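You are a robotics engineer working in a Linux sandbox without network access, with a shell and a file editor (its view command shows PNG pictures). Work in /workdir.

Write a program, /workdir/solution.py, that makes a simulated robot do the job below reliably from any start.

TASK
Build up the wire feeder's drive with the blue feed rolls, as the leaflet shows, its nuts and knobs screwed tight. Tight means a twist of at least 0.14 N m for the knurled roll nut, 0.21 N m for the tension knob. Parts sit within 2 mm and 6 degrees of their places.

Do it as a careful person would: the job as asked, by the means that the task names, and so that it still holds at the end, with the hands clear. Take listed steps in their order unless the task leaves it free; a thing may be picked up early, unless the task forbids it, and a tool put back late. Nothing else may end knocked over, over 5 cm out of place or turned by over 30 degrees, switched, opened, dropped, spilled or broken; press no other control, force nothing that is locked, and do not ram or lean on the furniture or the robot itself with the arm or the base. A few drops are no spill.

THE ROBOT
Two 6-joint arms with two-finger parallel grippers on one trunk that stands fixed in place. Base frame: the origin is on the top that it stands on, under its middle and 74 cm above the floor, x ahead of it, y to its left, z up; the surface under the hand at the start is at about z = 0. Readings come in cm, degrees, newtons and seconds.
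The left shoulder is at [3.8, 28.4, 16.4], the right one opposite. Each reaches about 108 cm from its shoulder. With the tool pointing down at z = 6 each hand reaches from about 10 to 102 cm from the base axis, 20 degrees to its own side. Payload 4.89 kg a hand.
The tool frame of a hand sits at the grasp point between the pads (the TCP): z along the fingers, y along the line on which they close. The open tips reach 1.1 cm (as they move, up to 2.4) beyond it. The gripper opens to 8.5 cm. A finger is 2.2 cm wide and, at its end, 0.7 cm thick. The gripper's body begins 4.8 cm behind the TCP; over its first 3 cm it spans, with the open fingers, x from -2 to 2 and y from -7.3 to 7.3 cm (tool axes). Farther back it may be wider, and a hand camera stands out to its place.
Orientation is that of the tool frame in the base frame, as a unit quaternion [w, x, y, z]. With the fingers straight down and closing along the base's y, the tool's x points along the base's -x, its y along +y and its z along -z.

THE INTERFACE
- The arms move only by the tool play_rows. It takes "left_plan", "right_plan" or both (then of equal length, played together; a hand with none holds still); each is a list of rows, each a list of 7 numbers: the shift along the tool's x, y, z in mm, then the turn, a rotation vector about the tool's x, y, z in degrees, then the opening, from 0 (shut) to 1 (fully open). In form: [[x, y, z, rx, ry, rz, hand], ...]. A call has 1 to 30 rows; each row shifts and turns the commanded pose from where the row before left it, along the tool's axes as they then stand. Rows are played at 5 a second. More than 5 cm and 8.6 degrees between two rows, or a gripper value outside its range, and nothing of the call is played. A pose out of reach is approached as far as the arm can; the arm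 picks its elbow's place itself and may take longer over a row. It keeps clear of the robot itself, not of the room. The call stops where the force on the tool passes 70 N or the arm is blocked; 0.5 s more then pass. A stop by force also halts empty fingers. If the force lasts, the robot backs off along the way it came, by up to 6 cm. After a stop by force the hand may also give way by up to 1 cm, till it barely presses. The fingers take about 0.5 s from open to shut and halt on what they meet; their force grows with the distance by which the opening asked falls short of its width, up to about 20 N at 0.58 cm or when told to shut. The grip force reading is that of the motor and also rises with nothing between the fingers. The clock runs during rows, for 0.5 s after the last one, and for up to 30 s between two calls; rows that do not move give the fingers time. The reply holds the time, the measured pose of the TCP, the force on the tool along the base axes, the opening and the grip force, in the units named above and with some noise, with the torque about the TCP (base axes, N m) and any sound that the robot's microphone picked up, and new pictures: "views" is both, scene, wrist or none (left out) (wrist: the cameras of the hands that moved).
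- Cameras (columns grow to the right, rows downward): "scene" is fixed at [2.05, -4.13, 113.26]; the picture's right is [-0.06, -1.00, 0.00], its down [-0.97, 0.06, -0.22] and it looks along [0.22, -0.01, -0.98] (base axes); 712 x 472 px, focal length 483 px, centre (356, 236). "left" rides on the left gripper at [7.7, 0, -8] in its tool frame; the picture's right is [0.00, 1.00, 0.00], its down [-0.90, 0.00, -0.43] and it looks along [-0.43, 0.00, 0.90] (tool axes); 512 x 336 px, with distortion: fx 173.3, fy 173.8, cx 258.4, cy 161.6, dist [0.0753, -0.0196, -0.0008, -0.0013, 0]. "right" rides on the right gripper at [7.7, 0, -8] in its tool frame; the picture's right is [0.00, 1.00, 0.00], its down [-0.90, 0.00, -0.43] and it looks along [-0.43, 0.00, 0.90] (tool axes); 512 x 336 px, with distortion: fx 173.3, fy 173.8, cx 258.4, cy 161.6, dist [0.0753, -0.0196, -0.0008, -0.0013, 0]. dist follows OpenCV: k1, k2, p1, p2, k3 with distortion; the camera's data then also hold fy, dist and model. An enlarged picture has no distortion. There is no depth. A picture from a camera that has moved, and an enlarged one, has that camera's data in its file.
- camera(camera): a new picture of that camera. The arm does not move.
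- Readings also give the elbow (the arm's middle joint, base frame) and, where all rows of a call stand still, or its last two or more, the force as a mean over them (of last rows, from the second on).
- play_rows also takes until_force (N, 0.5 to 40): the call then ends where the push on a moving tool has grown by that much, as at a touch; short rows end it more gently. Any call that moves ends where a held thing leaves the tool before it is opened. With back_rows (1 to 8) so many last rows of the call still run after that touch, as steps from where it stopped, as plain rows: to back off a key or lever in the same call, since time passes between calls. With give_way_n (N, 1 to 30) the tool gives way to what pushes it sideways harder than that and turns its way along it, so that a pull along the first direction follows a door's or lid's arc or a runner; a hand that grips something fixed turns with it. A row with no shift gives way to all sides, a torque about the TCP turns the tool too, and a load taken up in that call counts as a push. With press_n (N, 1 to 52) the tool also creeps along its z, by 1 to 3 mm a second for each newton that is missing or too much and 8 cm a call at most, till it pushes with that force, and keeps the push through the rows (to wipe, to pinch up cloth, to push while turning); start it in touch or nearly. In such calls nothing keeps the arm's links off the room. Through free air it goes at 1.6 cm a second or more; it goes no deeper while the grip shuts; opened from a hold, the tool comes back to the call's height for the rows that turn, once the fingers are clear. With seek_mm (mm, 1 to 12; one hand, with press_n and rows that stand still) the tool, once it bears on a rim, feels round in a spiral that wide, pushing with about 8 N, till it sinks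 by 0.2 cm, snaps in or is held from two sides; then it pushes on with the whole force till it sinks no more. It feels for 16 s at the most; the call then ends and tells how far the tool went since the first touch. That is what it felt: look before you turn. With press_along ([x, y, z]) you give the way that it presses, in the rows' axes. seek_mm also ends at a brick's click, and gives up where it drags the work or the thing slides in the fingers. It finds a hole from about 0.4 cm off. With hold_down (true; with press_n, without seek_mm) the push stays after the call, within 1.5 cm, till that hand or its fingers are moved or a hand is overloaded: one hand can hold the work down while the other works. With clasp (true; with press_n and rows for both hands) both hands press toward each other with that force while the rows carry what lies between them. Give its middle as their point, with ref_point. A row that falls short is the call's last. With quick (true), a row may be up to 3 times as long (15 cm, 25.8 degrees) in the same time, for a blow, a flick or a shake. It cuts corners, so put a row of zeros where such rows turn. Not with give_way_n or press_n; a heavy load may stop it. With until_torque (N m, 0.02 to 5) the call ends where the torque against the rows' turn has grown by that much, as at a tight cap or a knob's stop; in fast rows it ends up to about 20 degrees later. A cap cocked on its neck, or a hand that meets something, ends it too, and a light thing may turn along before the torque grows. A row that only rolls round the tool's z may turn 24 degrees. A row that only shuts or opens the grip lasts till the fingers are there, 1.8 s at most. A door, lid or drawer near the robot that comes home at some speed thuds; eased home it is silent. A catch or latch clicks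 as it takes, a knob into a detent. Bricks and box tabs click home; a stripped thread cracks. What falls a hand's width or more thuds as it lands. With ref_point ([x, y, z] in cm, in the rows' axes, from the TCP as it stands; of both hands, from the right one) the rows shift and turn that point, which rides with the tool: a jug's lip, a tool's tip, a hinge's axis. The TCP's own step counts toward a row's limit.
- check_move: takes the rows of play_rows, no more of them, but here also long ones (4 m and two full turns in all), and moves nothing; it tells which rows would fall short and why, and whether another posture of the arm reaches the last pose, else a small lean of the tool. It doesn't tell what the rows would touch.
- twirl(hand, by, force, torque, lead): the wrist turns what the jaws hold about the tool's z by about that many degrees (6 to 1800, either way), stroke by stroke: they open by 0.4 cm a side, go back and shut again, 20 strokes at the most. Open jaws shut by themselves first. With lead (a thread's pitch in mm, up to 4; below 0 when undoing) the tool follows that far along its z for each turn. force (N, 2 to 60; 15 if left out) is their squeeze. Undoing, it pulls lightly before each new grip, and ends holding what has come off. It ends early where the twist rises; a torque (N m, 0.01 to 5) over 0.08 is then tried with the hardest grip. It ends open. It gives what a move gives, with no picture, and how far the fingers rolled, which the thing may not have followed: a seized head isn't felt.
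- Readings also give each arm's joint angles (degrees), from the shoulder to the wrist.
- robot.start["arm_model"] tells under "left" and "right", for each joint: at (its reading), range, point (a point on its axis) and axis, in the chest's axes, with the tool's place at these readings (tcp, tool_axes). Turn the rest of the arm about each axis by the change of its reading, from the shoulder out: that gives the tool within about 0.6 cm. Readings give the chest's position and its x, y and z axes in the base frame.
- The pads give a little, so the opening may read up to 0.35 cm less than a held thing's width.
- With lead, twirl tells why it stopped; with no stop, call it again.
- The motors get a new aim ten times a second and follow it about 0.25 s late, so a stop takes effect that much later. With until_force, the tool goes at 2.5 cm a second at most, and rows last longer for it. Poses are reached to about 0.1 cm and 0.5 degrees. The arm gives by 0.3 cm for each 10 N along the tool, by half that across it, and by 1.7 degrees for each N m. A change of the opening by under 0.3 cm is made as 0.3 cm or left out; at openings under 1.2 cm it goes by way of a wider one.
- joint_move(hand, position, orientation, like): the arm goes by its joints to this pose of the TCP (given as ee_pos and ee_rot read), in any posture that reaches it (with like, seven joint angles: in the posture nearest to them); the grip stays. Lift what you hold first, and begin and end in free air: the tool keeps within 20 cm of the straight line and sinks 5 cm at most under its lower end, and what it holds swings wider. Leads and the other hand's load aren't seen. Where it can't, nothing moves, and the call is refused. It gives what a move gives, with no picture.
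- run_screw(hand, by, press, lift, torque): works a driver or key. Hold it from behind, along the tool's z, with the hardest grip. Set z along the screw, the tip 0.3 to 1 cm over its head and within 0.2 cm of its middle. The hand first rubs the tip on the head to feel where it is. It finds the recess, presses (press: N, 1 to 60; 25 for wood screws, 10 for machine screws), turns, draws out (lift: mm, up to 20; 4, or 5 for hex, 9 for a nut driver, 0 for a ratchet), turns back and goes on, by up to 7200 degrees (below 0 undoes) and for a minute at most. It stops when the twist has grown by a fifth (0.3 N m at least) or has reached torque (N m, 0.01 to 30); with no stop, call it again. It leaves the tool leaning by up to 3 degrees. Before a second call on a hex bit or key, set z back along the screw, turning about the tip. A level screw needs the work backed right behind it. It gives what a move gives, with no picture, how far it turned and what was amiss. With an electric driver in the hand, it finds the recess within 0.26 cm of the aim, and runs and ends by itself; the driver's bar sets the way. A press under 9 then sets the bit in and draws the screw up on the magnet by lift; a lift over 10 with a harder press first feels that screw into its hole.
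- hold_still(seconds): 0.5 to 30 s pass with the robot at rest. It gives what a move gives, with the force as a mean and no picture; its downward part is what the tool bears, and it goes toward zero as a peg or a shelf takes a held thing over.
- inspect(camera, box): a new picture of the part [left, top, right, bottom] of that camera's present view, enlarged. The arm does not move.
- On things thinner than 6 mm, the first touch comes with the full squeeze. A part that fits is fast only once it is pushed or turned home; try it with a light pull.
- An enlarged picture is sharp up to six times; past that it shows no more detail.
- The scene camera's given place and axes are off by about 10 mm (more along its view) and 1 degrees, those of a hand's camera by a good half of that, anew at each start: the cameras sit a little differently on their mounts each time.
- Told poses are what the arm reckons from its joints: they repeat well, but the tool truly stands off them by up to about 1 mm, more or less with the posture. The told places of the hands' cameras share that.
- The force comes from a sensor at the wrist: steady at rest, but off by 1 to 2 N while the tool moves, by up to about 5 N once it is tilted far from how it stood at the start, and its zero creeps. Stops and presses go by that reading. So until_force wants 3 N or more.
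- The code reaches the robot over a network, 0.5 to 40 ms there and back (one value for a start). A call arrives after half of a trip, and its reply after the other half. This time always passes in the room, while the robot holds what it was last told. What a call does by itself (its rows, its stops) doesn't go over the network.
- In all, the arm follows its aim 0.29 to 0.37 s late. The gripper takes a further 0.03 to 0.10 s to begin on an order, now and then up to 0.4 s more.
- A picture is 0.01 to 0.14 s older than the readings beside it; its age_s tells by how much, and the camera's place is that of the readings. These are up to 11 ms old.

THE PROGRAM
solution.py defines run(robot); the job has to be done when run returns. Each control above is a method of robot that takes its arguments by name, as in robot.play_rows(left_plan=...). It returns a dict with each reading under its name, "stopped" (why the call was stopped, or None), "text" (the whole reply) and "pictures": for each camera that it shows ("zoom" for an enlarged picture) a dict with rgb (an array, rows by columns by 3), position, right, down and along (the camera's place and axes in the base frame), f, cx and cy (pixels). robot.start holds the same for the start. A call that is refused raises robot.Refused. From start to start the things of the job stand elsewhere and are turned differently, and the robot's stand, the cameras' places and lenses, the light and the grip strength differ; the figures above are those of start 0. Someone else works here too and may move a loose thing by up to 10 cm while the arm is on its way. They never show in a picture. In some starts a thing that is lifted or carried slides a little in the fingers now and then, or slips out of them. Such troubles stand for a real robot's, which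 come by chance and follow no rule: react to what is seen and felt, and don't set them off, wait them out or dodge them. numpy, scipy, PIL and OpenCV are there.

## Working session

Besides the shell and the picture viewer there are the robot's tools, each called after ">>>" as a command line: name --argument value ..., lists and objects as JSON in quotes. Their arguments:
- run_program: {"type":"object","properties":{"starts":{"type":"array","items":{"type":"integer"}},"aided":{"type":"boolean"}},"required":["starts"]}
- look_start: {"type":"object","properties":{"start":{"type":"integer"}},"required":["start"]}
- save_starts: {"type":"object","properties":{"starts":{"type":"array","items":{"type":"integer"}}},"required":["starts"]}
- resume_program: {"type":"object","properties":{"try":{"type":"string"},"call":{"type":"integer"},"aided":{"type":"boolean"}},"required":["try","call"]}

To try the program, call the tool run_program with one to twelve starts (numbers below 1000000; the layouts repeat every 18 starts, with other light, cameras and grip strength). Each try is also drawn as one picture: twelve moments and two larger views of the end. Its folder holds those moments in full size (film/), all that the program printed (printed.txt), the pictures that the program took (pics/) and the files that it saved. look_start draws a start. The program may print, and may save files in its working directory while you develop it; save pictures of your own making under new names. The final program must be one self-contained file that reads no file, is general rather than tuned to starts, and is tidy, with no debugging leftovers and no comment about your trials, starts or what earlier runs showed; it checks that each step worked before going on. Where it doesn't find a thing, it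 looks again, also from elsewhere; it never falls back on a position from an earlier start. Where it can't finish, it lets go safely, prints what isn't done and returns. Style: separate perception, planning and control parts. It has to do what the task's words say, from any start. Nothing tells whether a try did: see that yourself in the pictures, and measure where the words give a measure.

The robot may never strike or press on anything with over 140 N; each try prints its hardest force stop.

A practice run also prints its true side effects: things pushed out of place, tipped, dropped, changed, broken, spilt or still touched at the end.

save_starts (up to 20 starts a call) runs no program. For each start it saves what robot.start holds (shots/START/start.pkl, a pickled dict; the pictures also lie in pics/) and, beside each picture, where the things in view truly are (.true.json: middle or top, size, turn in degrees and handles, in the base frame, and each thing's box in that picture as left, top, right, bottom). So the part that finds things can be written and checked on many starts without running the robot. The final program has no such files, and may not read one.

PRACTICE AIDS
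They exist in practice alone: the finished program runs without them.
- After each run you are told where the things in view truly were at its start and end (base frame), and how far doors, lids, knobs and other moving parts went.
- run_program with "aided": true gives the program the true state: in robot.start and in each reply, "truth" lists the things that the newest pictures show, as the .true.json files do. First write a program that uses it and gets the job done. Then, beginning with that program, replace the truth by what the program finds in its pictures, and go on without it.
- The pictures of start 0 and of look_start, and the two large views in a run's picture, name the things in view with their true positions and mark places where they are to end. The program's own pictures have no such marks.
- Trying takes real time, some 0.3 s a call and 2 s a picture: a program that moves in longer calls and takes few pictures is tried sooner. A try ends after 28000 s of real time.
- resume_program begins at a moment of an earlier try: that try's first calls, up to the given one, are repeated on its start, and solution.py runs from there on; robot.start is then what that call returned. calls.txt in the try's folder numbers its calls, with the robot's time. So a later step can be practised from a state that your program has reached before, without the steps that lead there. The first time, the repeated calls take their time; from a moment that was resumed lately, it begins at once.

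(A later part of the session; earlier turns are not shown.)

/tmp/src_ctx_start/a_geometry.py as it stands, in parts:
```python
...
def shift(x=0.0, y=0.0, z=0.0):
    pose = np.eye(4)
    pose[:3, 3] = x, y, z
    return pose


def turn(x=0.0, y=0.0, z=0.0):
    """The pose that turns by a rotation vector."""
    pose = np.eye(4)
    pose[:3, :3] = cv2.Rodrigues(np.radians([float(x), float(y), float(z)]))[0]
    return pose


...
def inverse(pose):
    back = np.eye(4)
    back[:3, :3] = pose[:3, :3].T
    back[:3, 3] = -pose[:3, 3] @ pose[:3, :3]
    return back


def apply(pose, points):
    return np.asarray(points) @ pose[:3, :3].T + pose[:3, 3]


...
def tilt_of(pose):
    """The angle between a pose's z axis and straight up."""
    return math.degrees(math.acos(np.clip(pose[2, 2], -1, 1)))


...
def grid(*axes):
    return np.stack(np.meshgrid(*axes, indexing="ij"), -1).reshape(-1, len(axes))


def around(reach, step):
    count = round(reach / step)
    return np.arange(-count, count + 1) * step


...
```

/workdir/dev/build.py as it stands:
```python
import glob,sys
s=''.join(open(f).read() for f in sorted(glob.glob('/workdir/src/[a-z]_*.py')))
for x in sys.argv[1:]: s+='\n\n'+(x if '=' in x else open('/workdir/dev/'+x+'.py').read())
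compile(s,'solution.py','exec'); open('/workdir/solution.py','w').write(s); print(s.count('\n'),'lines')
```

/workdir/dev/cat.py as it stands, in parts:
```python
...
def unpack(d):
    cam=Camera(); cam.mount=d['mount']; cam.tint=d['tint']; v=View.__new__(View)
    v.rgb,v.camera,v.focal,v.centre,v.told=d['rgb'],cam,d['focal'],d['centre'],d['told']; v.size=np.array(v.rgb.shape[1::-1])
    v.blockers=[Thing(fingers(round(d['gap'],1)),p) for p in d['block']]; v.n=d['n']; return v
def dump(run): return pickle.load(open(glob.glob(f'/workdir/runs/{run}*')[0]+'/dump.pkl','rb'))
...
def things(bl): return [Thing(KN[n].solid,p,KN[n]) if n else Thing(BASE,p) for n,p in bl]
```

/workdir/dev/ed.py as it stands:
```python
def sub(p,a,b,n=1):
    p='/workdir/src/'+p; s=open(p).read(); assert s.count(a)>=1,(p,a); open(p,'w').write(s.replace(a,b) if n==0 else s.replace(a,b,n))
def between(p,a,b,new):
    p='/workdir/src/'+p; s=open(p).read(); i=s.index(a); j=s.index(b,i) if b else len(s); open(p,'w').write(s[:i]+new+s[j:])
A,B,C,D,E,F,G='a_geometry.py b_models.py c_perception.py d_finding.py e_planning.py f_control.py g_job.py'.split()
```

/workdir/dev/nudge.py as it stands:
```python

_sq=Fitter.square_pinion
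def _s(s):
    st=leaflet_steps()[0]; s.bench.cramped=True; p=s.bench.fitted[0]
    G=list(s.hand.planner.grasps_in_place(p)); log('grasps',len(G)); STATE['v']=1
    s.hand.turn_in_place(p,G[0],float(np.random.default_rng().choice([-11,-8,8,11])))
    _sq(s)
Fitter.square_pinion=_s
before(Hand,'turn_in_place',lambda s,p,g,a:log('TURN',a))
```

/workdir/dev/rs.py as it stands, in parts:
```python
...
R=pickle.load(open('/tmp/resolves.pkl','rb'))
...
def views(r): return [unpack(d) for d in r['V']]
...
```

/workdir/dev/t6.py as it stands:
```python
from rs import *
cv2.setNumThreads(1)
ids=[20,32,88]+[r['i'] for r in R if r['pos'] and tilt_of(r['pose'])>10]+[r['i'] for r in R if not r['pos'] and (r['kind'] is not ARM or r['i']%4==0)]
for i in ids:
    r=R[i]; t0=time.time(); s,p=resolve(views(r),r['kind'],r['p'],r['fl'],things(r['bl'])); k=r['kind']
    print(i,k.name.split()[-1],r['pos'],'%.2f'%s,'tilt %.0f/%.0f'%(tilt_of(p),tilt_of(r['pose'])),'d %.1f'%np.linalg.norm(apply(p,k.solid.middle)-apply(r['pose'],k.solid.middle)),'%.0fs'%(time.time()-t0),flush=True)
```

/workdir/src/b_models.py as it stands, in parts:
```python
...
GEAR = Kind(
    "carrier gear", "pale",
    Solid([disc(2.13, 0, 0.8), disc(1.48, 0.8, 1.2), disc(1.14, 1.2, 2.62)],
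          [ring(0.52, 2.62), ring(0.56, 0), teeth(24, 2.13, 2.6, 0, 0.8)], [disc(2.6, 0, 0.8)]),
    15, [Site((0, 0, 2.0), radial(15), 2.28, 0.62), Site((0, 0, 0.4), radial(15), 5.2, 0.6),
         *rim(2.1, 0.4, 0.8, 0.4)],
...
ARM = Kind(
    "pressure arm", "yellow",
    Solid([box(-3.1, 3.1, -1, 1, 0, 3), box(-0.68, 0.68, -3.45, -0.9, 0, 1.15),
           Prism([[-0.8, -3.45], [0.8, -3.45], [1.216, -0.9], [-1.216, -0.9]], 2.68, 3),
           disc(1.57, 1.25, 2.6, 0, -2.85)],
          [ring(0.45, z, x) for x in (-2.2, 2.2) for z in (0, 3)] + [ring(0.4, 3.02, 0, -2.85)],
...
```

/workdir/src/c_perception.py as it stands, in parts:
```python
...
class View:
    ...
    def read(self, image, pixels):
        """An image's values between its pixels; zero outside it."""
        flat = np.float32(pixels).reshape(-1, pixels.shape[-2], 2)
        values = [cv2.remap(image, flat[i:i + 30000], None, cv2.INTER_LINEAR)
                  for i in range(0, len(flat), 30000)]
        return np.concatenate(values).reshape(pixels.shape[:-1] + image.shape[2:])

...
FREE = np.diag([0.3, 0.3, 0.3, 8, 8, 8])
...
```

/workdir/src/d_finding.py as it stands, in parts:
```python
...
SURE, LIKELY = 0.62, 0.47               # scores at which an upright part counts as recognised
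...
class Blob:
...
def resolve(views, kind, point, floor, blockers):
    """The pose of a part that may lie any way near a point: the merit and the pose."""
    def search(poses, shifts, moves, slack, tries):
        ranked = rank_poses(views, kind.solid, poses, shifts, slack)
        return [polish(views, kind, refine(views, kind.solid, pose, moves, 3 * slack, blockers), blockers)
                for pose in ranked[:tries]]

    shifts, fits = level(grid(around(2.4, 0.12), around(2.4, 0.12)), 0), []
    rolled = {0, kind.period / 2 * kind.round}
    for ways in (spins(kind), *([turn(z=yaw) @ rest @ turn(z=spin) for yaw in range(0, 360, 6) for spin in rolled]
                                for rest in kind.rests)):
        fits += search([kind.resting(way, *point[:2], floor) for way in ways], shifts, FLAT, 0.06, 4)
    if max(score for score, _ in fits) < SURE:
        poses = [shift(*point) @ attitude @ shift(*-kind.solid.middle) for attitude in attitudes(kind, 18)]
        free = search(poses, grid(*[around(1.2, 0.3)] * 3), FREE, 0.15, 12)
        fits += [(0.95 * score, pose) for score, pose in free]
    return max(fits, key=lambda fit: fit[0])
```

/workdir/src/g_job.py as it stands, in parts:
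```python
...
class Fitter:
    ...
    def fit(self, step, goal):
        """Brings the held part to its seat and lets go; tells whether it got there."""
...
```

```bash
cd /workdir; ls /tmp/resolves.pkl; cat > /tmp/e.py <<'EOF'
exec(open('dev/ed.py').read())
sub(D,'''        fits += [(0.95 * score, pose) for score, pose in free]
    return max(fits, key=lambda fit: fit[0])''','''        fits += [(0.95 * score, pose) for score, pose in free]
    best, last = max(fits, key=lambda fit: fit[0]), -np.inf
    while last + 0.03 < best[0] < SURE:
        last, middle = best[0], shift(*apply(best[1], kind.solid.middle))
        poses = [middle @ turn(*nod) @ inverse(middle) @ best[1] @ turn(z=spin)
                 for nod in grid(*[around(16, 8)] * 3) if np.linalg.norm(nod) < 20 for spin in rolled]
        near = search(poses, grid(*[around(0.6, 0.15)] * 3), FREE, 0.07, 4)
        best = max([best, *((0.95 * score, pose) for score, pose in near)], key=lambda fit: fit[0])
    return best''')
EOF
python3 /tmp/e.py; python3 dev/build.py; cat dev/cat.py; cd dev; cat > t15.py <<'EOF'
from cat import *
cv2.setNumThreads(1)
D=dump('040_start120'); R=[d for d in D if d[0]=='resolve' and d[2]=='carrier gear']
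for d in R:
    V=[unpack(x) for x in d[1]]; bl=things(d[5]); s,p=d[7]; t=time.time()
    s2,p2=resolve(V,GEAR,d[3],d[4],bl); print('%.2f -> %.2f tilt %.0f'%(s,s2,tilt_of(p2)),np.round(apply(p2,GEAR.solid.middle),1),'%.0fs'%(time.time()-t))
EOF
(timeout 560 python3 t6.py > /tmp/t6.out 2>&1 &) ; python3 t15.py
```

```text
/tmp/resolves.pkl
2210 lines
import glob,json,pickle,time,sys
sys.path.insert(0,'/workdir/dev')
exec('\n'.join(open(f).read() for f in sorted(glob.glob('/workdir/src/[a-z]_*.py'))))
from mont import montage
from PIL import Image
np.set_printoptions(precision=2, suppress=True, linewidth=200)
def load(f):
    d=json.load(open(f[:-4]+'.json')); d['rgb']=np.array(Image.open(f).convert('RGB')); return d
def overlay(v,items,k=1,blockers=()):
    im=cv2.resize(v.rgb,None,fx=k,fy=k,interpolation=cv2.INTER_CUBIC)
    for s,T in items:
        P,N=v.edges(s,T,blockers)
        for u in v.project(apply(T,P)): 
            x,y=np.round((u+.5)*k-.5).astype(int); im[y:y+1+(k>1),x:x+1+(k>1)]=(255,0,255)
    return im
def toolof(v):
    C=np.eye(4); C[:3,:3]=CAMERA_AXES.T; C[:3,3]=CAMERA_PLACE
    return v.told@inverse(C)
def survey(s):
    V=[]
    for half in (0,1):
        cam=Camera(); W=[View(load(f),cam) for f in sorted(glob.glob(f'/workdir/runs/008_start{s}/pics/*zoom.png'))[5*half:5*half+5]]
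        cam.tint=bench_tint(W); V+=W
    for v in V: v.blockers=[Thing(fingers(FULL_GAP),toolof(v))]
    return V
from truth import truth
def unpack(d):
    cam=Camera(); cam.mount=d['mount']; cam.tint=d['tint']; v=View.__new__(View)
    v.rgb,v.camera,v.focal,v.centre,v.told=d['rgb'],cam,d['focal'],d['centre'],d['told']; v.size=np.array(v.rgb.shape[1::-1])
    v.blockers=[Thing(fingers(round(d['gap'],1)),p) for p in d['block']]; v.n=d['n']; return v
def dump(run): return pickle.load(open(glob.glob(f'/workdir/runs/{run}*')[0]+'/dump.pkl','rb'))
KN={k.name:k for k in KINDS}
def things(bl): return [Thing(KN[n].solid,p,KN[n]) if n else Thing(BASE,p) for n,p in bl]
0.06 -> 0.54 tilt 144 [36.9 -1.7  1.6] 25s
0.28 -> 0.44 tilt 144 [36.9 -1.7  1.6] 21s
0.04 -> 0.04 tilt 2 [ 43.8 -33.    1.2] 19s
```

```bash
sleep 500; cat /tmp/t6.out
```

```text
20 pinion False 0.35 tilt 124/99 d 1.6 18s
32 pinion False 0.44 tilt 123/111 d 2.6 18s
88 knob False 0.61 tilt 66/33 d 0.9 19s
19 pinion True 0.47 tilt 123/123 d 0.0 17s
61 guide True 0.73 tilt 90/91 d 0.0 5s
62 guide True 0.72 tilt 90/90 d 0.0 5s
63 guide True 0.74 tilt 90/90 d 0.0 5s
64 guide True 0.73 tilt 90/90 d 0.0 5s
65 guide True 0.74 tilt 90/90 d 0.0 5s
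66 guide True 0.74 tilt 90/90 d 0.0 5s
67 guide True 0.77 tilt 90/90 d 0.0 6s
68 guide True 0.76 tilt 88/92 d 0.0 5s
69 guide True 0.79 tilt 90/90 d 0.0 5s
70 guide True 0.74 tilt 90/90 d 0.0 6s
71 guide True 0.75 tilt 90/90 d 0.0 5s
74 nut True 0.66 tilt 177/177 d 0.0 5s
75 nut True 0.47 tilt 89/89 d 0.0 8s
77 nut True 0.62 tilt 178/178 d 0.0 4s
78 nut True 0.62 tilt 91/91 d 0.0 4s
83 arm True 0.66 tilt 90/90 d 0.0 11s
85 knob True 0.75 tilt 178/178 d 0.0 14s
86 knob True 0.63 tilt 66/66 d 0.0 14s
96 guide True 0.70 tilt 0/180 d 0.0 5s
97 guide True 0.76 tilt 89/89 d 0.0 6s
98 guide True 0.80 tilt 90/90 d 0.0 6s
99 guide True 0.80 tilt 89/89 d 0.0 6s
100 pinion True 0.47 tilt 123/123 d 0.0 18s
101 pinion True 0.52 tilt 123/123 d 0.0 18s
103 gear True 0.46 tilt 132/130 d 0.0 19s
104 gear True 0.50 tilt 132/130 d 0.1 18s
108 guide True 0.71 tilt 90/90 d 0.0 5s
126 roll True 0.65 tilt 90/90 d 0.0 2s
152 arm True 0.66 tilt 90/90 d 0.0 11s
155 arm True 0.67 tilt 90/90 d 0.0 11s
170 arm True 0.64 tilt 90/90 d 0.0 11s
171 arm True 0.64 tilt 90/90 d 0.0 11s
175 knob True 0.78 tilt 178/178 d 0.0 13s
188 knob True 0.59 tilt 65/65 d 0.0 19s
200 gear True 0.68 tilt 179/177 d 0.1 10s
201 gear True 0.53 tilt 132/131 d 0.1 17s
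202 pinion True 0.65 tilt 179/177 d 0.1 10s
203 pinion True 0.68 tilt 178/177 d 0.0 10s
204 pinion True 0.47 tilt 123/123 d 0.0 16s
207 gear True 0.54 tilt 132/131 d 0.1 17s
208 gear True 0.51 tilt 132/132 d 0.1 18s
210 guide True 0.81 tilt 90/90 d 0.0 4s
240 nut True 0.72 tilt 178/178 d 0.0 4s
253 nut True 0.71 tilt 178/178 d 0.0 5s
281 knob True 0.60 tilt 90/90 d 0.0 19s
291 knob True 0.61 tilt 88/88 d 0.0 18s
295 knob True 0.60 tilt 90/90 d 0.0 20s
300 guide True 0.86 tilt 90/90 d 0.0 5s
301 guide True 0.79 tilt 90/90 d 0.0 6s
302 guide True 0.71 tilt 90/90 d 0.0 6s
```

```bash
cd /workdir/dev; cat > t6b.py <<'EOF'
from rs import *
cv2.setNumThreads(1)
ids=[r['i'] for r in R if not r['pos'] and r['i'] not in (20,32,88) and (r['kind'] is not ARM or r['i']%4==0)]
print(len(ids))
for i in ids[int(sys.argv[1])::2]:
    r=R[i]; t0=time.time(); s,p=resolve(views(r),r['kind'],r['p'],r['fl'],things(r['bl'])); k=r['kind']
    print(i,k.name.split()[-1],'%.2f'%s,'%.0fs'%(time.time()-t0),end=' | ',flush=True)
EOF
(timeout 570 python3 t6b.py 0 > /tmp/t6a.out 2>&1 &) ; timeout 570 python3 t6b.py 1 > /tmp/t6b.out 2>&1; cat /tmp/t6a.out; echo; cat /tmp/t6b.out
```

```text
156
21 pinion -0.09 17s | 23 pinion 0.02 17s | 25 pinion 0.01 17s | 27 pinion 0.01 17s | 29 pinion 0.00 17s | 31 pinion 0.24 15s | 34 pinion 0.03 16s | 43 nut 0.00 8s | 45 nut 0.02 9s | 47 nut 0.04 8s | 89 knob 0.01 18s | 91 knob 0.05 18s | 110 guide 0.02 15s | 112 guide 0.16 10s | 114 guide 0.13 15s | 117 roll 0.00 6s | 119 roll 0.01 5s | 121 roll -0.06 5s | 123 roll -0.12 6s | 125 roll 0.01 6s | 128 roll 0.02 7s | 130 roll 0.02 6s | 132 roll 0.01 5s | 135 nut 0.02 8s | 137 nut 0.01 8s | 139 nut 0.06 8s | 141 nut 0.04 8s | 144 nut 0.04 8s | 146 nut 0.11 8s | 148 nut 0.01 8s | 150 nut 0.05 8s | 156 arm 0.00 44s |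 164 arm 0.01 28s | 172 arm 0.00 40s | 176 knob 0.13 17s | 178 knob 0.02 18s | 180 knob 0.09 17s | 182 knob 0.03 17s | 184 knob 0.10 16s | 186 knob 0.03 16s | 189 knob 0.09 16s | 
156
22 pinion 0.01 17s | 24 pinion 0.01 18s | 26 pinion 0.02 17s | 28 pinion 0.02 17s | 30 pinion 0.02 17s | 33 pinion 0.02 16s | 35 pinion 0.03 18s | 44 nut 0.02 9s | 46 nut 0.02 9s | 59 gear 0.25 17s | 90 knob 0.05 19s | 92 knob 0.03 18s | 111 guide 0.02 15s | 113 guide 0.01 15s | 115 guide 0.02 15s | 118 roll 0.04 6s | 120 roll 0.02 6s | 122 roll 0.01 6s | 124 roll 0.00 5s | 127 roll 0.01 5s | 129 roll 0.00 5s | 131 roll 0.05 5s | 133 nut 0.09 9s | 136 nut 0.12 9s | 138 nut 0.20 8s | 140 nut 0.01 8s | 143 nut 0.02 8s | 145 nut 0.18 8s | 147 nut 0.02 8s | 149 nut 0.09 8s | 151 nut 0.02 8s | 160 arm 0.01 28s | 168 arm 0.01 42s | 174 knob 0.17 16s | 177 knob 0.06 11s | 179 knob 0.11 17s | 181 knob 0.10 19s | 183 knob 0.00 16s | 185 knob 0.01 16s | 187 knob 0.23 17s | 190 knob 0.17 18s | 192 knob 0.01 17s | 
```

```bash
cd /workdir; grep -n "cramped" src/*.py dev/hooks.py dev/drops.py dev/nudge.py; cat dev/hooks.py; cat dev/sum.sh; grep -h -E "patch|pins" runs/040*/log.txt | cut -c1-100 | head -60
```

```text
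src/e_planning.py:21:        self.cramped = False            # whether a hemmed-in part calls for narrower margins
src/e_planning.py:25:        if self.cramped:
src/e_planning.py:31:        return RELEASE_MARGIN if self.cramped else OPENING_MARGIN
src/g_job.py:286:            self.bench.cramped = False
src/g_job.py:293:                self.bench.cramped = len(shunned) > 1
src/g_job.py:321:        for handlings in ([] if self.bench.cramped else planner.fittings(part, seats), planner.regrasps(part)):
src/g_job.py:369:        bench.cramped = True
dev/nudge.py:4:    st=leaflet_steps()[0]; s.bench.cramped=True; p=s.bench.fitted[0]
import time, pickle, traceback
np.set_printoptions(precision=2, suppress=True, linewidth=220)
LOGF=open('log.txt','w'); STATE=dict(n=0,truth={},t0=time.process_time(),link=None); DUMP=[]
def log(*a):
    t=STATE['link'].readings['time_s'] if STATE['link'] else 0
    print('[c%d t%.0f cpu%.0f]'%(STATE['n'],t,time.process_time()-STATE['t0']),*a,file=LOGF,flush=True)
class Proxy:
    def __init__(s,r): s._r=r; s.start=r.start; s.Refused=r.Refused
    def __getattr__(s,k):
        f=getattr(s._r,k)
        def g(**kw):
            out=f(**kw); STATE['n']+=1
            if out.get('pictures') and 'truth' in out: STATE['truth']=out['truth']
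            if k=='check_move' and 'fall short' in out['text']: log('  check:',out['text'][:170])
            if k=='play_rows':
                x=' | '.join(x for x in out['text'].split('\n') if not x.startswith(('left_','right_','chest','time_s','left joints','right joints','stopped in','truth')))
                st=out['stopped'] or ''
                if STATE.get('v'): h=[k for k in kw if k.endswith('_plan')][0][:-4]; log('     ',[k for k in kw if not k.endswith('_plan')],out[h+'ee_pos'],out[h+'contact_force'],out[h+'moment'],out[h+'finger_gap'])
                if x or st and 'as much as was asked' not in st and 'torque grew' not in st: log('  >>',st[:130],x[:200])
            return out
        return g
def nearest(kind,p):
    T=[t for t in STATE['truth'] if kind is None or t['name']==kind.name]
    return min(T,key=lambda t:np.linalg.norm(np.array(t['centre'])-p),default=None)
def err(kind,pose):
    m=apply(pose,kind.solid.middle); t=nearest(kind,m)
    s='%s at %s tilt %.0f yaw %.1f'%(kind.name,m,tilt_of(pose),yaw_of(pose))
    if t: s+=' | true d%s tilt %s yaw %s'%(m-t['centre'],t['tilt'],t['yaw'])
    return s
def pack(v): return dict(rgb=v.rgb,told=v.told,focal=v.focal,centre=v.centre,mount=v.camera.mount,tint=v.camera.tint,block=[v.blockers[0].pose],gap=2*abs(v.blockers[0].solid.prisms[1].outline[:,1]).min(),n=STATE['n'])
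def after(owner,name,fn):
    g=globals(); f=getattr(owner,name) if owner else g[name]
    def w(*a,**k):
        r=f(*a,**k); fn(r,*a,**k); return r
    setattr(owner,name,w) if owner else g.__setitem__(name,w)
def before(owner,name,fn):
    f=getattr(owner,name)
    def w(*a,**k):
        fn(*a,**k); return f(*a,**k)
    setattr(owner,name,w)
def _rec(r,view,blob,bl):
    t=nearest(None,blob.point); d=t and span(t['centre'],blob.point)
    good=t and r[1] and t['name']==r[1].kind.name and d<2.5
    log('  rec' if good and r[0]>SURE else '  recLOW' if good else '  REC!' if r[0]>LIKELY else '  rec-',blob.colour,blob.point[:2],'%.2f'%r[0],r[1] and r[1].kind.name,(r[1].middle-t['centre'])[:2] if good else (t and (t['name'],round(d,1),t['tilt'])),'px/cm %.0f'%view.scale(blob.point))
    DUMP.append(('rec',pack(view),blob.colour,blob.point,t))
after(None,'recognise',_rec)
after(None,'calibrate',lambda r,v,ro:(log('cal',r is not None and (r[:2,3],round(yaw_of(r),2)),untwist(v[0].camera.mount)),DUMP.append(('cal',[pack(x) for x in v],ro[0]))))
after(None,'shaft_yaw',lambda r,v,b:(log('shaft',round(r,1)),DUMP.append(('shaft',[pack(x) for x in v],b))))
after(None,'find_wall',lambda r,v,l:log('wall',r.pose[0,3]))
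after(None,'displacement',lambda r,v,b,p:DUMP.append(('slide',pack(v),pack(b),p.pose,r)))
after(None,'find_leaflet',lambda r,v:log('leaflet',r and r.pose[:2,3]))
after(None,'resolve',lambda r,v,k,p,fl,bl:(log('resolve %.2f'%r[0],p,err(k,r[1])),DUMP.append(('resolve',[pack(x) for x in v],k.name,p,fl,[(b.kind and b.kind.name,b.pose) for b in bl],nearest(k,p),r))))
after(None,'find_changes',lambda r,v,b,base:(log('  changes',r),DUMP.append(('change',[pack(x) for x in v],[pack(x) for x in b],base.pose,STATE['truth']))))
before(Fitter,'carry_out',lambda s,st:log('=== STEP',st.kind.name))
before(Scout,'use',lambda s,h:h is not s.hand and log('use',h.side))
before(Hand,'take',lambda s,p,g,v:log('take',err(p.kind,p.pose),'lean %.0f'%lean_of(p.pose@g.tool),'site',p.kind.sites.index(g.site),'cost %.0f'%g.cost))
after(Hand,'take',lambda r,s,p,g,v:log('  held gap',s.gap,'F',s.reading('gripper_force'),'hold-nominal',untwist(s.load.pose@g.tool)))
after(Hand,'slide',lambda r,s:log('  slide %.3f'%r,err(s.load.kind,s.pose@s.load.pose)))
before(Hand,'push_home',lambda s,t:STATE.update(v=1)); after(Hand,'push_home',lambda r,s,t:STATE.update(v=0))
after(Hand,'push_home',lambda r,s,t:log('  home',r,s.pose[:3,3]-t[:3,3],'F',s.reading('contact_force')))
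after(Hand,'start_thread',lambda r,s,t,k:log('  thread',r,s.pose[:3,3]-t[:3,3],'F',s.reading('contact_force')))
after(Hand,'stroke',lambda r,s,t:r and log('  stroke stop roll %.0f'%s.roll(),'z %.2f'%s.pose[2,3]))
after(Hand,'tighten',lambda r,s,t,z:log('  tighten %.2f zero %.2f'%(r,z),'roll %.0f'%s.roll()))
before(Hand,'set_down',lambda s,g:log('set_down',g[:3,3],'tilt %.0f'%tilt_of(g),'lean %.0f'%lean_of(g@s.load.grasp.tool)))
before(Fitter,'recover',lambda s,m,l:log('MISHAP',type(m).__name__,m,s.hand.pose[:3,3],'gap',s.hand.gap))
_bf=best_fit
def best_fit(views,solid,poses,shifts,moves,*a,**k):
    r=_bf(views,solid,poses,shifts,moves,*a,**k)
    if moves is UPRIGHT:
        kind=[x for x in KINDS if x.solid is solid][0]
        log('  confirm %.2f'%(r[0]*kind.weight),r[1][:3,3]-poses[0][:3,3],err(kind,r[1])); DUMP.append(('confirm',[pack(x) for x in views],kind.name,r[1],[(b.kind and b.kind.name,b.pose) for b in a[0]]))
    return r
_init=Link.__init__
def _i(s,r): _init(s,r); STATE['link']=s
Link.__init__=_i
def _map(r,s):
    log('MAP',[(t.kind.name.split()[0][:4]+t.kind.name.split()[-1][:4] ,*np.round(t.middle[:2]).astype(int).tolist()) for t in s.bench.loose])
after(Scout,'get_bearings',_map)
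before(Fitter,'work',lambda s:STATE.update(fitter=s))
def final(robot):
    T=robot.camera(camera='scene').get('truth')
    if not T: return
    f=STATE['fitter']; base=f.bench.base.pose; out=[]; bad=0
    for st in leaflet_steps():
        seat=base@st.seat; m=apply(seat,st.kind.solid.middle); c=[t for t in T if t['name']==st.kind.name]
        t=min(c,key=lambda t:np.linalg.norm(t['centre']-m),default=None)
        if not t: out.append(st.kind.name[-6:]+' unseen'); continue
        d=t['centre']-m; dz=t['foot_top_z'][0]-seat[2,3]
        y=wrap(t['yaw']-yaw_of(seat)-30*(st.kind is PINION),st.kind.period or 1e-3) if st.kind is not KNOB else 0
        ok=np.hypot(*d[:2])<.3 and abs(dz)<.15 and (t["tilt"]<3 or st.kind.reversible and t["tilt"]>177) and abs(y)<(8 if st.kind is GEAR else 4.5); bad+=not ok
        out.append('%s%s'%(st.kind.name[-6:],(' %.0f'%y if st.kind in (PINION,GEAR) else '') if ok else ' BAD d%s dz%.1f t%s y%.0f'%(d[:2],dz,t['tilt'],y)))
    log('FINAL bad',bad,'|',', '.join(out))
_run=run
def run(robot):
    try: _run(Proxy(robot))
    except Exception: log(traceback.format_exc()); print(traceback.format_exc()[-900:])
    try: final(robot)
    except Exception: log(traceback.format_exc())
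    log('END'); pickle.dump(DUMP,open('dump.pkl','wb'))
after(None,'find_patch',lambda r,*a:log('patch %.2f'%r[0]))
after(None,'least_squares',lambda r,*a,**k:log('pins',int(np.sum(np.linalg.norm(r.fun[:-6].reshape(-1,2),axis=1)<1.2))))
before(Hand,'turn_in_place',lambda s,p,g,a:log('TURN',a))
#!/bin/bash
# summary of a run number
for d in /workdir/runs/$1_*; do echo "## $(basename $d) $(tail -1 $d/log.txt)"; grep -E "MISHAP|FINAL|False|Traceback|Error|>> .*(70|block|force)" $d/log.txt | cut -c1-${2:-170} | awk '!s[substr($0,index($0,"]"))]++' | head -${3:-14}; done
[c18 t23 cpu0] patch 0.63
[c18 t23 cpu1] patch 0.59
[c39 t42 cpu3] pins 51
[c39 t42 cpu3] pins 50
[c93 t104 cpu9] pins 51
[c93 t104 cpu10] pins 51
[c119 t126 cpu12] patch 0.68
[c18 t20 cpu0] patch 0.63
[c18 t20 cpu1] patch 0.68
[c39 t38 cpu3] pins 50
[c39 t38 cpu3] pins 50
[c95 t101 cpu10] pins 51
[c95 t101 cpu10] pins 51
[c113 t122 cpu11] patch 0.74
[c17 t19 cpu0] patch 0.50
[c17 t19 cpu1] patch 0.69
[c38 t38 cpu3] pins 51
[c38 t38 cpu3] pins 51
[c94 t101 cpu10] pins 53
[c94 t101 cpu10] pins 52
[c113 t122 cpu12] patch 0.76
[c18 t22 cpu0] patch 0.62
[c18 t22 cpu1] patch 0.81
[c39 t40 cpu3] pins 48
[c39 t40 cpu3] pins 48
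[c93 t103 cpu9] pins 52
[c93 t103 cpu9] pins 52
[c113 t125 cpu11] patch 0.85
[c17 t19 cpu0] patch 0.57
[c17 t19 cpu1] patch 0.78
[c38 t36 cpu3] pins 49
[c38 t36 cpu3] pins 49
[c94 t100 cpu10] pins 52
[c94 t100 cpu10] pins 52
[c115 t121 cpu12] patch 0.88
[c18 t22 cpu0] patch 0.64
[c18 t22 cpu1] patch 0.68
[c39 t40 cpu3] pins 52
[c39 t40 cpu3] pins 52
[c94 t103 cpu10] pins 53
[c94 t103 cpu10] pins 53
[c112 t125 cpu11] patch 0.73
```

```bash
cd /workdir; cat src/a_geometry.py src/b_models.py
```

```text
"""Builds up the wire feeder's drive with the blue feed rolls, in the order of its leaflet.

Lengths are in cm, angles in degrees, forces in N, torques in N m. A pose is a 4 x 4 matrix.
The sections are: geometry, models, perception, planning, control, and the job itself.
"""
import contextlib
import functools
import itertools
import math
from dataclasses import dataclass, field

import cv2
import numpy as np
from scipy.optimize import least_squares
from scipy.spatial.transform import Rotation

# ======================================================================================
# Geometry
# ======================================================================================

UP = np.array([0.0, 0.0, 1.0])


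def unit(vector):
    return vector / np.linalg.norm(vector, axis=-1, keepdims=True)


def wrap(angle, period=360.0):
    return (angle + period / 2) % period - period / 2


def shift(x=0.0, y=0.0, z=0.0):
    pose = np.eye(4)
    pose[:3, 3] = x, y, z
    return pose


def turn(x=0.0, y=0.0, z=0.0):
    """The pose that turns by a rotation vector."""
    pose = np.eye(4)
    pose[:3, :3] = cv2.Rodrigues(np.radians([float(x), float(y), float(z)]))[0]
    return pose


def twist(steps):
    """The pose for three shifts and a rotation vector."""
    return shift(*steps[:3]) @ turn(*steps[3:])


def untwist(pose):
    return np.r_[pose[:3, 3], Rotation.from_matrix(pose[:3, :3]).as_rotvec(degrees=True)]


def inverse(pose):
    back = np.eye(4)
    back[:3, :3] = pose[:3, :3].T
    back[:3, 3] = -pose[:3, 3] @ pose[:3, :3]
    return back


def apply(pose, points):
    return np.asarray(points) @ pose[:3, :3].T + pose[:3, 3]


def placed(pose, position):
    """The same orientation at another position."""
    return shift(*(position - pose[:3, 3])) @ pose


def raised(pose, height):
    return shift(z=height) @ pose


def yaw_of(pose):
    return math.degrees(math.atan2(-pose[0, 1], pose[1, 1]))


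def tilt_of(pose):
    """The angle between a pose's z axis and straight up."""
    return math.degrees(math.acos(np.clip(pose[2, 2], -1, 1)))


def hanging(x, y, z, yaw=0.0):
    """The pose of a tool that points straight down."""
    return shift(x, y, z) @ turn(z=yaw) @ turn(y=180)


def span(a, b):
    """The distance between two points as seen from above."""
    return math.hypot(a[0] - b[0], a[1] - b[1])


def grid(*axes):
    return np.stack(np.meshgrid(*axes, indexing="ij"), -1).reshape(-1, len(axes))


def around(reach, step):
    count = round(reach / step)
    return np.arange(-count, count + 1) * step


def circle(radius, x=0.0, y=0.0, corners=32):
    angles = np.arange(corners) * 2 * np.pi / corners
    return np.c_[x + radius * np.cos(angles), y + radius * np.sin(angles)]


def rectangle(x0, x1, y0, y1):
    return np.array([[x0, y0], [x1, y0], [x1, y1], [x0, y1]], float)


def level(outline, z):
    return np.c_[outline, np.full(len(outline), float(z))]


def loop(corners):
    """The segments of a closed line."""
    return np.stack([corners, np.roll(corners, -1, 0)], 1)


def sample(segments, pitch):
    """Points along segments, and the direction at each."""
    points, directions = [], []
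    for start, end in segments:
        count = max(1, round(np.linalg.norm(end - start) / pitch))
        points.append(start + np.outer((np.arange(count) + 0.5) / count, end - start))
        directions.append(np.tile(unit(end - start), (count, 1)))
    return np.vstack(points), np.vstack(directions)


class Prism:
    """A convex outline, drawn counter-clockwise, raised from one height to another."""

    def __init__(self, outline, low, high, drawn=True):
        self.outline, self.low, self.high, self.drawn = np.array(outline, float), low, high, drawn
        self.corners = np.vstack([level(self.outline, low), level(self.outline, high)])
        self.middle = self.corners.mean(0)
        self.size = np.linalg.norm(self.corners - self.middle, axis=1).max()
        self.round = len(self.outline) > 8
        sides = self.outline[:: max(1, len(self.outline) // 16)]
        outward = unit(np.roll(sides, -1, 0) - sides) @ [[0, -1], [1, 0]]
        self.normals = np.vstack([level(outward, 0), UP, -UP])
        self.offsets = np.r_[np.sum(outward * sides, 1), high, -low]

    def distance(self, points):
        """A lower bound for the distance from the surface; negative inside."""
        gaps = points @ self.normals.T - self.offsets
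        side, end = gaps[:, :-2].max(1), gaps[:, -2:].max(1)
        return np.where((side > 0) & (end > 0), np.hypot(side, end), np.maximum(side, end))

    def hides(self, points, eye):
        """Whether the line from each point to the eye passes through the prism."""
        room = self.offsets - 0.025 - points @ self.normals.T
        rate = (eye - points) @ self.normals.T + 1e-9
        crossing = room / rate
        enters = np.where(rate < 0, crossing, 0).max(1)
        return enters < np.where(rate > 0, crossing, 1).min(1)

    def sides(self, eye):
        """The two lines along which a round prism turns away from the eye."""
        across = np.cross(UP, eye - self.middle)[:2] + 1e-9
        radius = np.linalg.norm(self.outline[0] - self.middle[:2])
        feet = self.middle[:2] + np.outer([-radius, radius], unit(across))
        return np.stack([level(feet, self.low), level(feet, self.high)], 1)


def disc(radius, low, high, x=0.0, y=0.0, drawn=True):
    return Prism(circle(radius, x, y, 32 if radius > 0.6 else 16), low, high, drawn)


def box(x0, x1, y0, y1, low, high, drawn=True):
    return Prism(rectangle(x0, x1, y0, y1), low, high, drawn)


class Solid:
    """A body made of prisms. Marks are further lines that show on it; bulk is what it fills
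    beyond its prisms, as between teeth."""

    def __init__(self, prisms, marks=(), bulk=(), pitch=0.2):
        self.prisms, self.body, self.pitch = prisms, prisms + list(bulk), pitch
        corners = np.vstack([prism.corners for prism in self.body])
        self.middle = (corners.min(0) + corners.max(0)) / 2
        self.size = np.linalg.norm(corners - self.middle, axis=1).max()
        self.corners = corners
        lines = [sample(mark, pitch) for mark in marks]
        lines += [line for prism in prisms if prism.drawn for line in self._creases(prism)]
        self.points = np.vstack([np.zeros((0, 3))] + [line[0] for line in lines])
        self.directions = np.vstack([np.zeros((0, 3))] + [line[1] for line in lines])

    def _creases(self, prism):
        """The edges of a prism, without the stretches where it merges with another."""
        top, bottom = level(prism.outline, prism.high), level(prism.outline, prism.low)
        edges = [(loop(top), -0.05), (loop(bottom), 0.05)]
        if not prism.round:
            edges.append((np.stack([bottom, top], 1), 0.0))
        for segments, inward in edges:
            points, directions = sample(segments, self.pitch)
            free = np.ones(len(points), bool)
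            for other in self.prisms:
                if other is not prism:
                    free &= other.distance(points + inward * UP) > -0.01
            yield points[free], directions[free]

    def edges(self, eye):
        """The edge points, with their directions, that show from an eye in the body's frame."""
        lines = [(self.points, self.directions)]
        lines += [sample(p.sides(eye), self.pitch) for p in self.prisms if p.round and p.drawn]
        points, directions = (np.vstack(half) for half in zip(*lines))
        shown = ~self.hides(points, eye)
        return points[shown], directions[shown]

    def hides(self, points, eye):
        hidden = np.zeros(len(points), bool)
        for prism in self.prisms:
            hidden |= prism.hides(points, eye)
        return hidden

    def skin(self, pitch):
        """Points spread over the surface."""
        points = [self.corners]
        for prism in self.body:
            rim = np.vstack([prism.outline[:: 1 + prism.round],
                             sample(loop(prism.outline), pitch)[0][:: 1 + 99 * prism.round]])
            count = 2 + int((prism.high - prism.low) / pitch)
            points += [level(rim, z) for z in np.linspace(prism.low, prism.high, count)]
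            for share in np.arange(0, 1, pitch / np.ptp(prism.outline, axis=0).min() * 2):
                inner = prism.middle[:2] + share * (rim - prism.middle[:2])
                points += [level(inner, prism.low), level(inner, prism.high)]
        points = np.vstack(points)
        return points[np.unique(np.round(points / pitch * 2), axis=0, return_index=True)[1]]


@dataclass(eq=False)
class Thing:
    """A solid at a pose in the base frame."""
    solid: Solid
    pose: np.ndarray
    kind: object = None

    @property
    def middle(self):
        return apply(self.pose, self.solid.middle)

    def hides(self, points, eye):
        back = inverse(self.pose)
        return self.solid.hides(apply(back, points), apply(back, eye))

    def clearance(self, points, radii=0.0, most=2.0):
        """The least gap between this thing and balls at the points, told up to a limit."""
        points, radii = apply(inverse(self.pose), points), np.broadcast_to(radii, len(points))
        near = np.linalg.norm(points - self.solid.middle, axis=1) - radii < self.solid.size + most
        if near.any():
            points, radii = points[near], radii[near]
            for prism in self.solid.body:
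                near = np.linalg.norm(points - prism.middle, axis=1) - radii < prism.size + most
                if near.any():
                    most = min(most, (prism.distance(points[near]) - radii[near]).min())
        return most


# ======================================================================================
# Models: the parts, the feeder's base, the leaflet and the gripper
# ======================================================================================

def ring(radius, z, x=0.0, y=0.0):
    return loop(level(circle(radius, x, y, 32 if radius > 0.6 else 16 if radius > 0.25 else 10), z))


def teeth(count, root, tip, low, high):
    """The upper edges and the crests of a gear's teeth."""
    edges = np.array([[[root + 0.06, -0.08, high - 0.08], [tip, -0.01, high - 0.08]],
                      [[root + 0.06, 0.08, high - 0.08], [tip, 0.01, high - 0.08]],
                      [[tip, 0, low + 0.18], [tip, 0, high - 0.08]]])
    return np.vstack([apply(turn(z=360 / count * i), edges) for i in range(count)])


def lobes(z):
    angles = np.radians(np.arange(0, 360, 7.5))
    radii = 1.435 + 0.165 * np.cos(6 * angles)
    return loop(level(np.c_[radii * np.cos(angles), radii * np.sin(angles)], z))


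def hexagon(radius, z, x=0.0, yaw=0.0):
    return loop(apply(shift(x) @ turn(z=yaw), level(circle(radius, corners=6), z)))


@dataclass(eq=False)
class Site:
    """Where a part can be gripped: the point between the pads, the way they close (in the part's
    frame), the part's width there, and how far the fingertips reach past that point."""
    point: tuple
    closing: list
    width: float
    depth: float


def radial(step, first=0):
    return [turn(z=angle)[:3, 1] for angle in range(first, 360, step)]


def both_ways(*axis):
    return [np.array(axis, float), -np.array(axis, float)]


def rim(radius, z, width, depth):
    """Sites at which a wheel is pinched by its faces."""
    return [Site((x, y, z), both_ways(0, 0, 1), width, depth) for x, y in circle(radius, corners=8)]


@dataclass
class Thread:
    """A part that is screwed on: its pitch, its way down, how high over its seat the fingertips
    are kept, and the torques that it needs and gets."""
    pitch: float
    travel: float
    tips: float
    needed: float
    aimed: float


@dataclass(eq=False)
class Kind:
    """A sort of part. Its frame sits in the middle of its foot, z up as it is fitted."""
    name: str
    colour: str
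    solid: Solid
    period: float                       # turn after which it looks the same; 0 if round
    sites: list = field(default_factory=list)        # the first `fitting` ones serve to fit it
    rests: list = field(default_factory=list)        # the ways it can lie other than upright
    leeway: float = 0.0                 # tilt from which it falls back onto its foot
    fitting: int = 1
    reversible: bool = False
    thread: Thread = None
    weight: float = 1.0                 # evens out the scores of parts whose edges show faintly

    def __post_init__(self):
        self.skin = self.solid.skin(0.4)
        self.height = self.solid.corners[:, 2].max()
        self.round = self.period <= 60

    def resting(self, orientation, x, y, floor=0.0):
        """The pose with the middle over (x, y) and the lowest point on a floor."""
        lowest = apply(orientation, self.solid.corners - self.solid.middle)[:, 2].min()
        return shift(x, y, floor - lowest) @ orientation @ shift(*-self.solid.middle)


ROLL = Solid([disc(1.95, 0.08, 1.32)],
             [ring(radius, z) for radius in (1.258, 1.846) for z in (0, 1.4)],
             [disc(1.85, 0, 1.4)])

PINION = Kind(
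    "drive pinion", "pale",
    Solid([disc(1.55, 0, 0.8), disc(1.0, 0.8, 2.37)],
          [hexagon(0.6, 2.4, yaw=30), hexagon(0.6, 0, yaw=30), teeth(18, 1.55, 2.0, 0, 0.8)],
          [disc(2.0, 0, 0.8)]),
    60, [Site((0, 0, 1.7), radial(60, 30), 2.0, 0.7), Site((0, 0, 1.7), radial(15), 2.2, 0.7),
         Site((0, 0, 0.4), radial(20), 4.0, 0.6), *rim(1.55, 0.4, 0.8, 0.35)],
    [turn(y=123), turn(y=180)], 35, weight=1.3)

GEAR = Kind(
    "carrier gear", "pale",
    Solid([disc(2.13, 0, 0.8), disc(1.48, 0.8, 1.2), disc(1.14, 1.2, 2.62)],
          [ring(0.52, 2.62), ring(0.56, 0), teeth(24, 2.13, 2.6, 0, 0.8)], [disc(2.6, 0, 0.8)]),
    15, [Site((0, 0, 2.0), radial(15), 2.28, 0.62), Site((0, 0, 0.4), radial(15), 5.2, 0.6),
         *rim(2.1, 0.4, 0.8, 0.4)],
    [turn(y=130), turn(y=180)], 35, weight=1.5)

GUIDE = Kind(
    "brass wire guide", "yellow",
    Solid([box(-1, 1, -0.6, 0.6, 0, 4)],
          [ring(0.26, z, x) for x in (-0.5, 0.5) for z in (0, 4)]
          + [apply(shift(x, 0, 2) @ turn(y=90), ring(0.12, 0)) for x in (-1, 1)], pitch=0.12),
    180, [Site((0, 0, 2.9), both_ways(0, 1, 0), 1.2, 1.1)]
    + [Site((0, 0, z), both_ways(*axis), width, depth) for z in (2, 0.6, 3.4)
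       for axis, width, depth in (((0, 1, 0), 1.2, 0.7), ((1, 0, 0), 2.0, 0.5))]
    + [Site((0, 0, 2), both_ways(0, 0, 1), 4.0, 0.5)],
    [turn(x=90), turn(y=90)], reversible=True, weight=0.9)

BLUE_ROLL = Kind(
    "blue feed roll", "blue", ROLL,
    0, [Site((0, 0, 0.7), radial(15), 3.9, 0.48), *rim(1.55, 0.7, 1.4, 0.7)],
    [turn(y=90)], 35, reversible=True)

RED_ROLL = Kind("red feed roll", "red", ROLL, 0, reversible=True)

NUT = Kind(
    "knurled roll nut", "dark",
    Solid([disc(1.29, 0.03, 1.55), disc(1.09, 1.55, 1.7)], [ring(0.37, 0)], pitch=0.15),
    0, [Site((0, 0, 0.85), radial(15), 2.6, 0.58), Site((0, 0, 0.85), both_ways(0, 0, 1), 1.7, 0.5)],
    [turn(y=90), turn(y=180)], 20, thread=Thread(0.11, 0.66, 0.8, 0.14, 0.2))

ARM = Kind(
    "pressure arm", "yellow",
    Solid([box(-3.1, 3.1, -1, 1, 0, 3), box(-0.68, 0.68, -3.45, -0.9, 0, 1.15),
           Prism([[-0.8, -3.45], [0.8, -3.45], [1.216, -0.9], [-1.216, -0.9]], 2.68, 3),
           disc(1.57, 1.25, 2.6, 0, -2.85)],
          [ring(0.45, z, x) for x in (-2.2, 2.2) for z in (0, 3)] + [ring(0.4, 3.02, 0, -2.85)],
          pitch=0.25),
    360, [Site((x, 0, 1.8), both_ways(0, 1, 0), 2.0, 1.0) for x in (-2.8, 2.8)]
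    + [Site((0, 0, 1.5), both_ways(1, 0, 0), 6.2, 0.8), Site((0, 0, 1.5), both_ways(0, 0, 1), 3.0, 0.8)],
    [turn(x=-90), turn(y=90), turn(y=-90), turn(x=180)], 5, fitting=2, weight=0.8)

KNOB = Kind(
    "tension knob", "red",
    Solid([disc(0.88, 0, 1.22), disc(1.27, 1.22, 2.45, drawn=False)],
          [lobes(1.26), lobes(2.41), ring(0.4, 2.47), ring(0.42, 0)], [disc(1.43, 1.22, 2.47)]),
    60, [Site((0, 0, 1.85), radial(60), 2.87, 0.95), Site((0, 0, 1.85), radial(30), 3.2, 0.6),
         Site((0, 0, 0.6), radial(30), 1.76, 0.4), Site((0, 0, 1.23), both_ways(0, 0, 1), 2.47, 0.5)],
    [turn(y=65), turn(y=90), turn(y=180)], 8, thread=Thread(0.125, 0.74, 1.15, 0.21, 0.29))

KINDS = [PINION, GEAR, GUIDE, BLUE_ROLL, RED_ROLL, NUT, ARM, KNOB]

# The base's frame lies on the bench, midway between the gear posts; the arms' pins are towards +x.
DECK = 5.0
DECK_OUTLINE = rectangle(-5.35, 8.3, -9.5, 9.5)
SHAFT, POSTS, DOWELS = (-2.466, 0.0), [(0.0, 3.4), (0.0, -3.4)], [(2.0, 0.5), (2.0, -0.5)]
PIVOTS, STUDS = [(6.5, 1.2), (6.5, -1.2)], [(6.5, 5.6), (6.5, -5.6)]
PIN_TIPS = np.array([(*SHAFT, 7.6, 0.28)] + [(*at, 8.45, 0.2) for at in POSTS]
                    + [(*at, 6.11, 0.1) for at in DOWELS] + [(*at, 8.52, 0.2) for at in PIVOTS]
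                    + [(*at, 8.82, 0.25) for at in STUDS])
BASE = Solid([box(-5.7, 8.7, -11.2, 11.2, 0, 0.8), box(-4.6, 7.6, -8.6, 8.6, 0, 4.5),
              Prism(DECK_OUTLINE, 4.4, DECK), disc(0.55, DECK, 7.6, *SHAFT)]
             + [disc(0.5, DECK, 7.7, *at) for at in POSTS] + [disc(0.3, 7.7, 8.45, *at) for at in POSTS]
             + [disc(0.24, DECK, 6.11, *at) for at in DOWELS]
             + [disc(0.4, DECK, 8.52, *at) for at in PIVOTS]
             + [disc(0.4, DECK, 8.82, *at) for at in STUDS]
             + [box(1.2, 2.8, y - 0.8, y + 0.8, DECK, 7.7) for y in (-8.5, 8.5)]
             + [box(1.6, 2.4, y - 1.8, y + 1.8, 6.5, 7.3) for y in (-8, 8)])
SHAFT_END = Solid([], [hexagon(0.3, 7.6), hexagon(0.55, 7.15)],
                  [disc(0.55, DECK, 7.6)], pitch=0.06)

# The leaflet is a tent; its frame lies under the ridge, which runs along y.
TENT_DEPTH, TENT_WIDTH, TENT_HEIGHT = 9.65, 21.0, 26.5
TENT = Solid([Prism([[-TENT_DEPTH, 0], [TENT_DEPTH, 0], [0, TENT_HEIGHT]], -TENT_WIDTH, TENT_WIDTH)],
             pitch=5)
TENT_UPRIGHT = turn(x=90)

MAST = Solid([disc(4.7, 0, 100), box(0, 7.8, -2.8, 2.8, 8.5, 13.5)], pitch=5)
WALL = Solid([box(0, 20, -90, 90, 0, 100, drawn=False)])
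FULL_GAP = 8.52


@functools.lru_cache(maxsize=None)
def shoulder(side, parked=False):
    """An arm's column and shoulder, with x along its heading; if parked, also its upper arm."""
    prisms = [disc(9.3, 0, 5), disc(7.6, 0, 23), box(-6.6, 6.6, *sorted((0, -21 * side)), 10, 23)]
    upper = [box(-12, 7, *sorted((-7 * side, -21 * side)), 16, 66),
             box(-16, 6, *sorted((7 * side, -21 * side)), 50, 66)]
    return Solid(prisms + upper * parked, pitch=5)


def fingertip(gap):
    """How far the fingertips reach past the TCP at an opening."""
    return 1.1 + 5.715 * (math.sqrt(1 - (gap / 11.43 - 0.0854) ** 2) - 0.7536)


@functools.lru_cache(maxsize=None)
def fingers(gap):
    """Pads, links and knuckles in the tool's frame."""
    tip, half = fingertip(gap), gap / 2
    layers = [(1.1, 0.0, 0.7, 3.75, 0.0), (0.7, 0.6, 1.3, 4.0, 0.65), (1.4, 0.1, 2.0, 5.0, 3.75),
              (1.9, 0.1, 3.1, 9.0, 5.0)]
    return Solid([box(-x, x, *sorted((side * (half + inner), side * (half + outer))),
                      tip - far, tip - near, drawn=False)
                  for x, inner, outer, far, near in layers for side in (-1, 1)])


@functools.lru_cache(maxsize=None)
def gripper_balls(gap):
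    """Points and radii that cover the gripper and its camera, in the tool's frame."""
    prisms = fingers(gap).prisms
    skin = np.vstack([Solid(prisms[:4]).skin(0.5), Solid(prisms[4:]).skin(1.5)])
    balls = [(0, y, -7, 2.3) for y in (-2.5, 0, 2.5)] + [(0, 0, z, 4.2) for z in (-11, -14, -17, -20)]
    balls += [(7.9, 0, -8.8, 2.5), (5.2, 0, -10.5, 1.8), (-4.8, 0, -10.5, 2.3)]
    balls = np.vstack([level(skin, 0), balls])
    return balls[:, :3], balls[:, 3]
```

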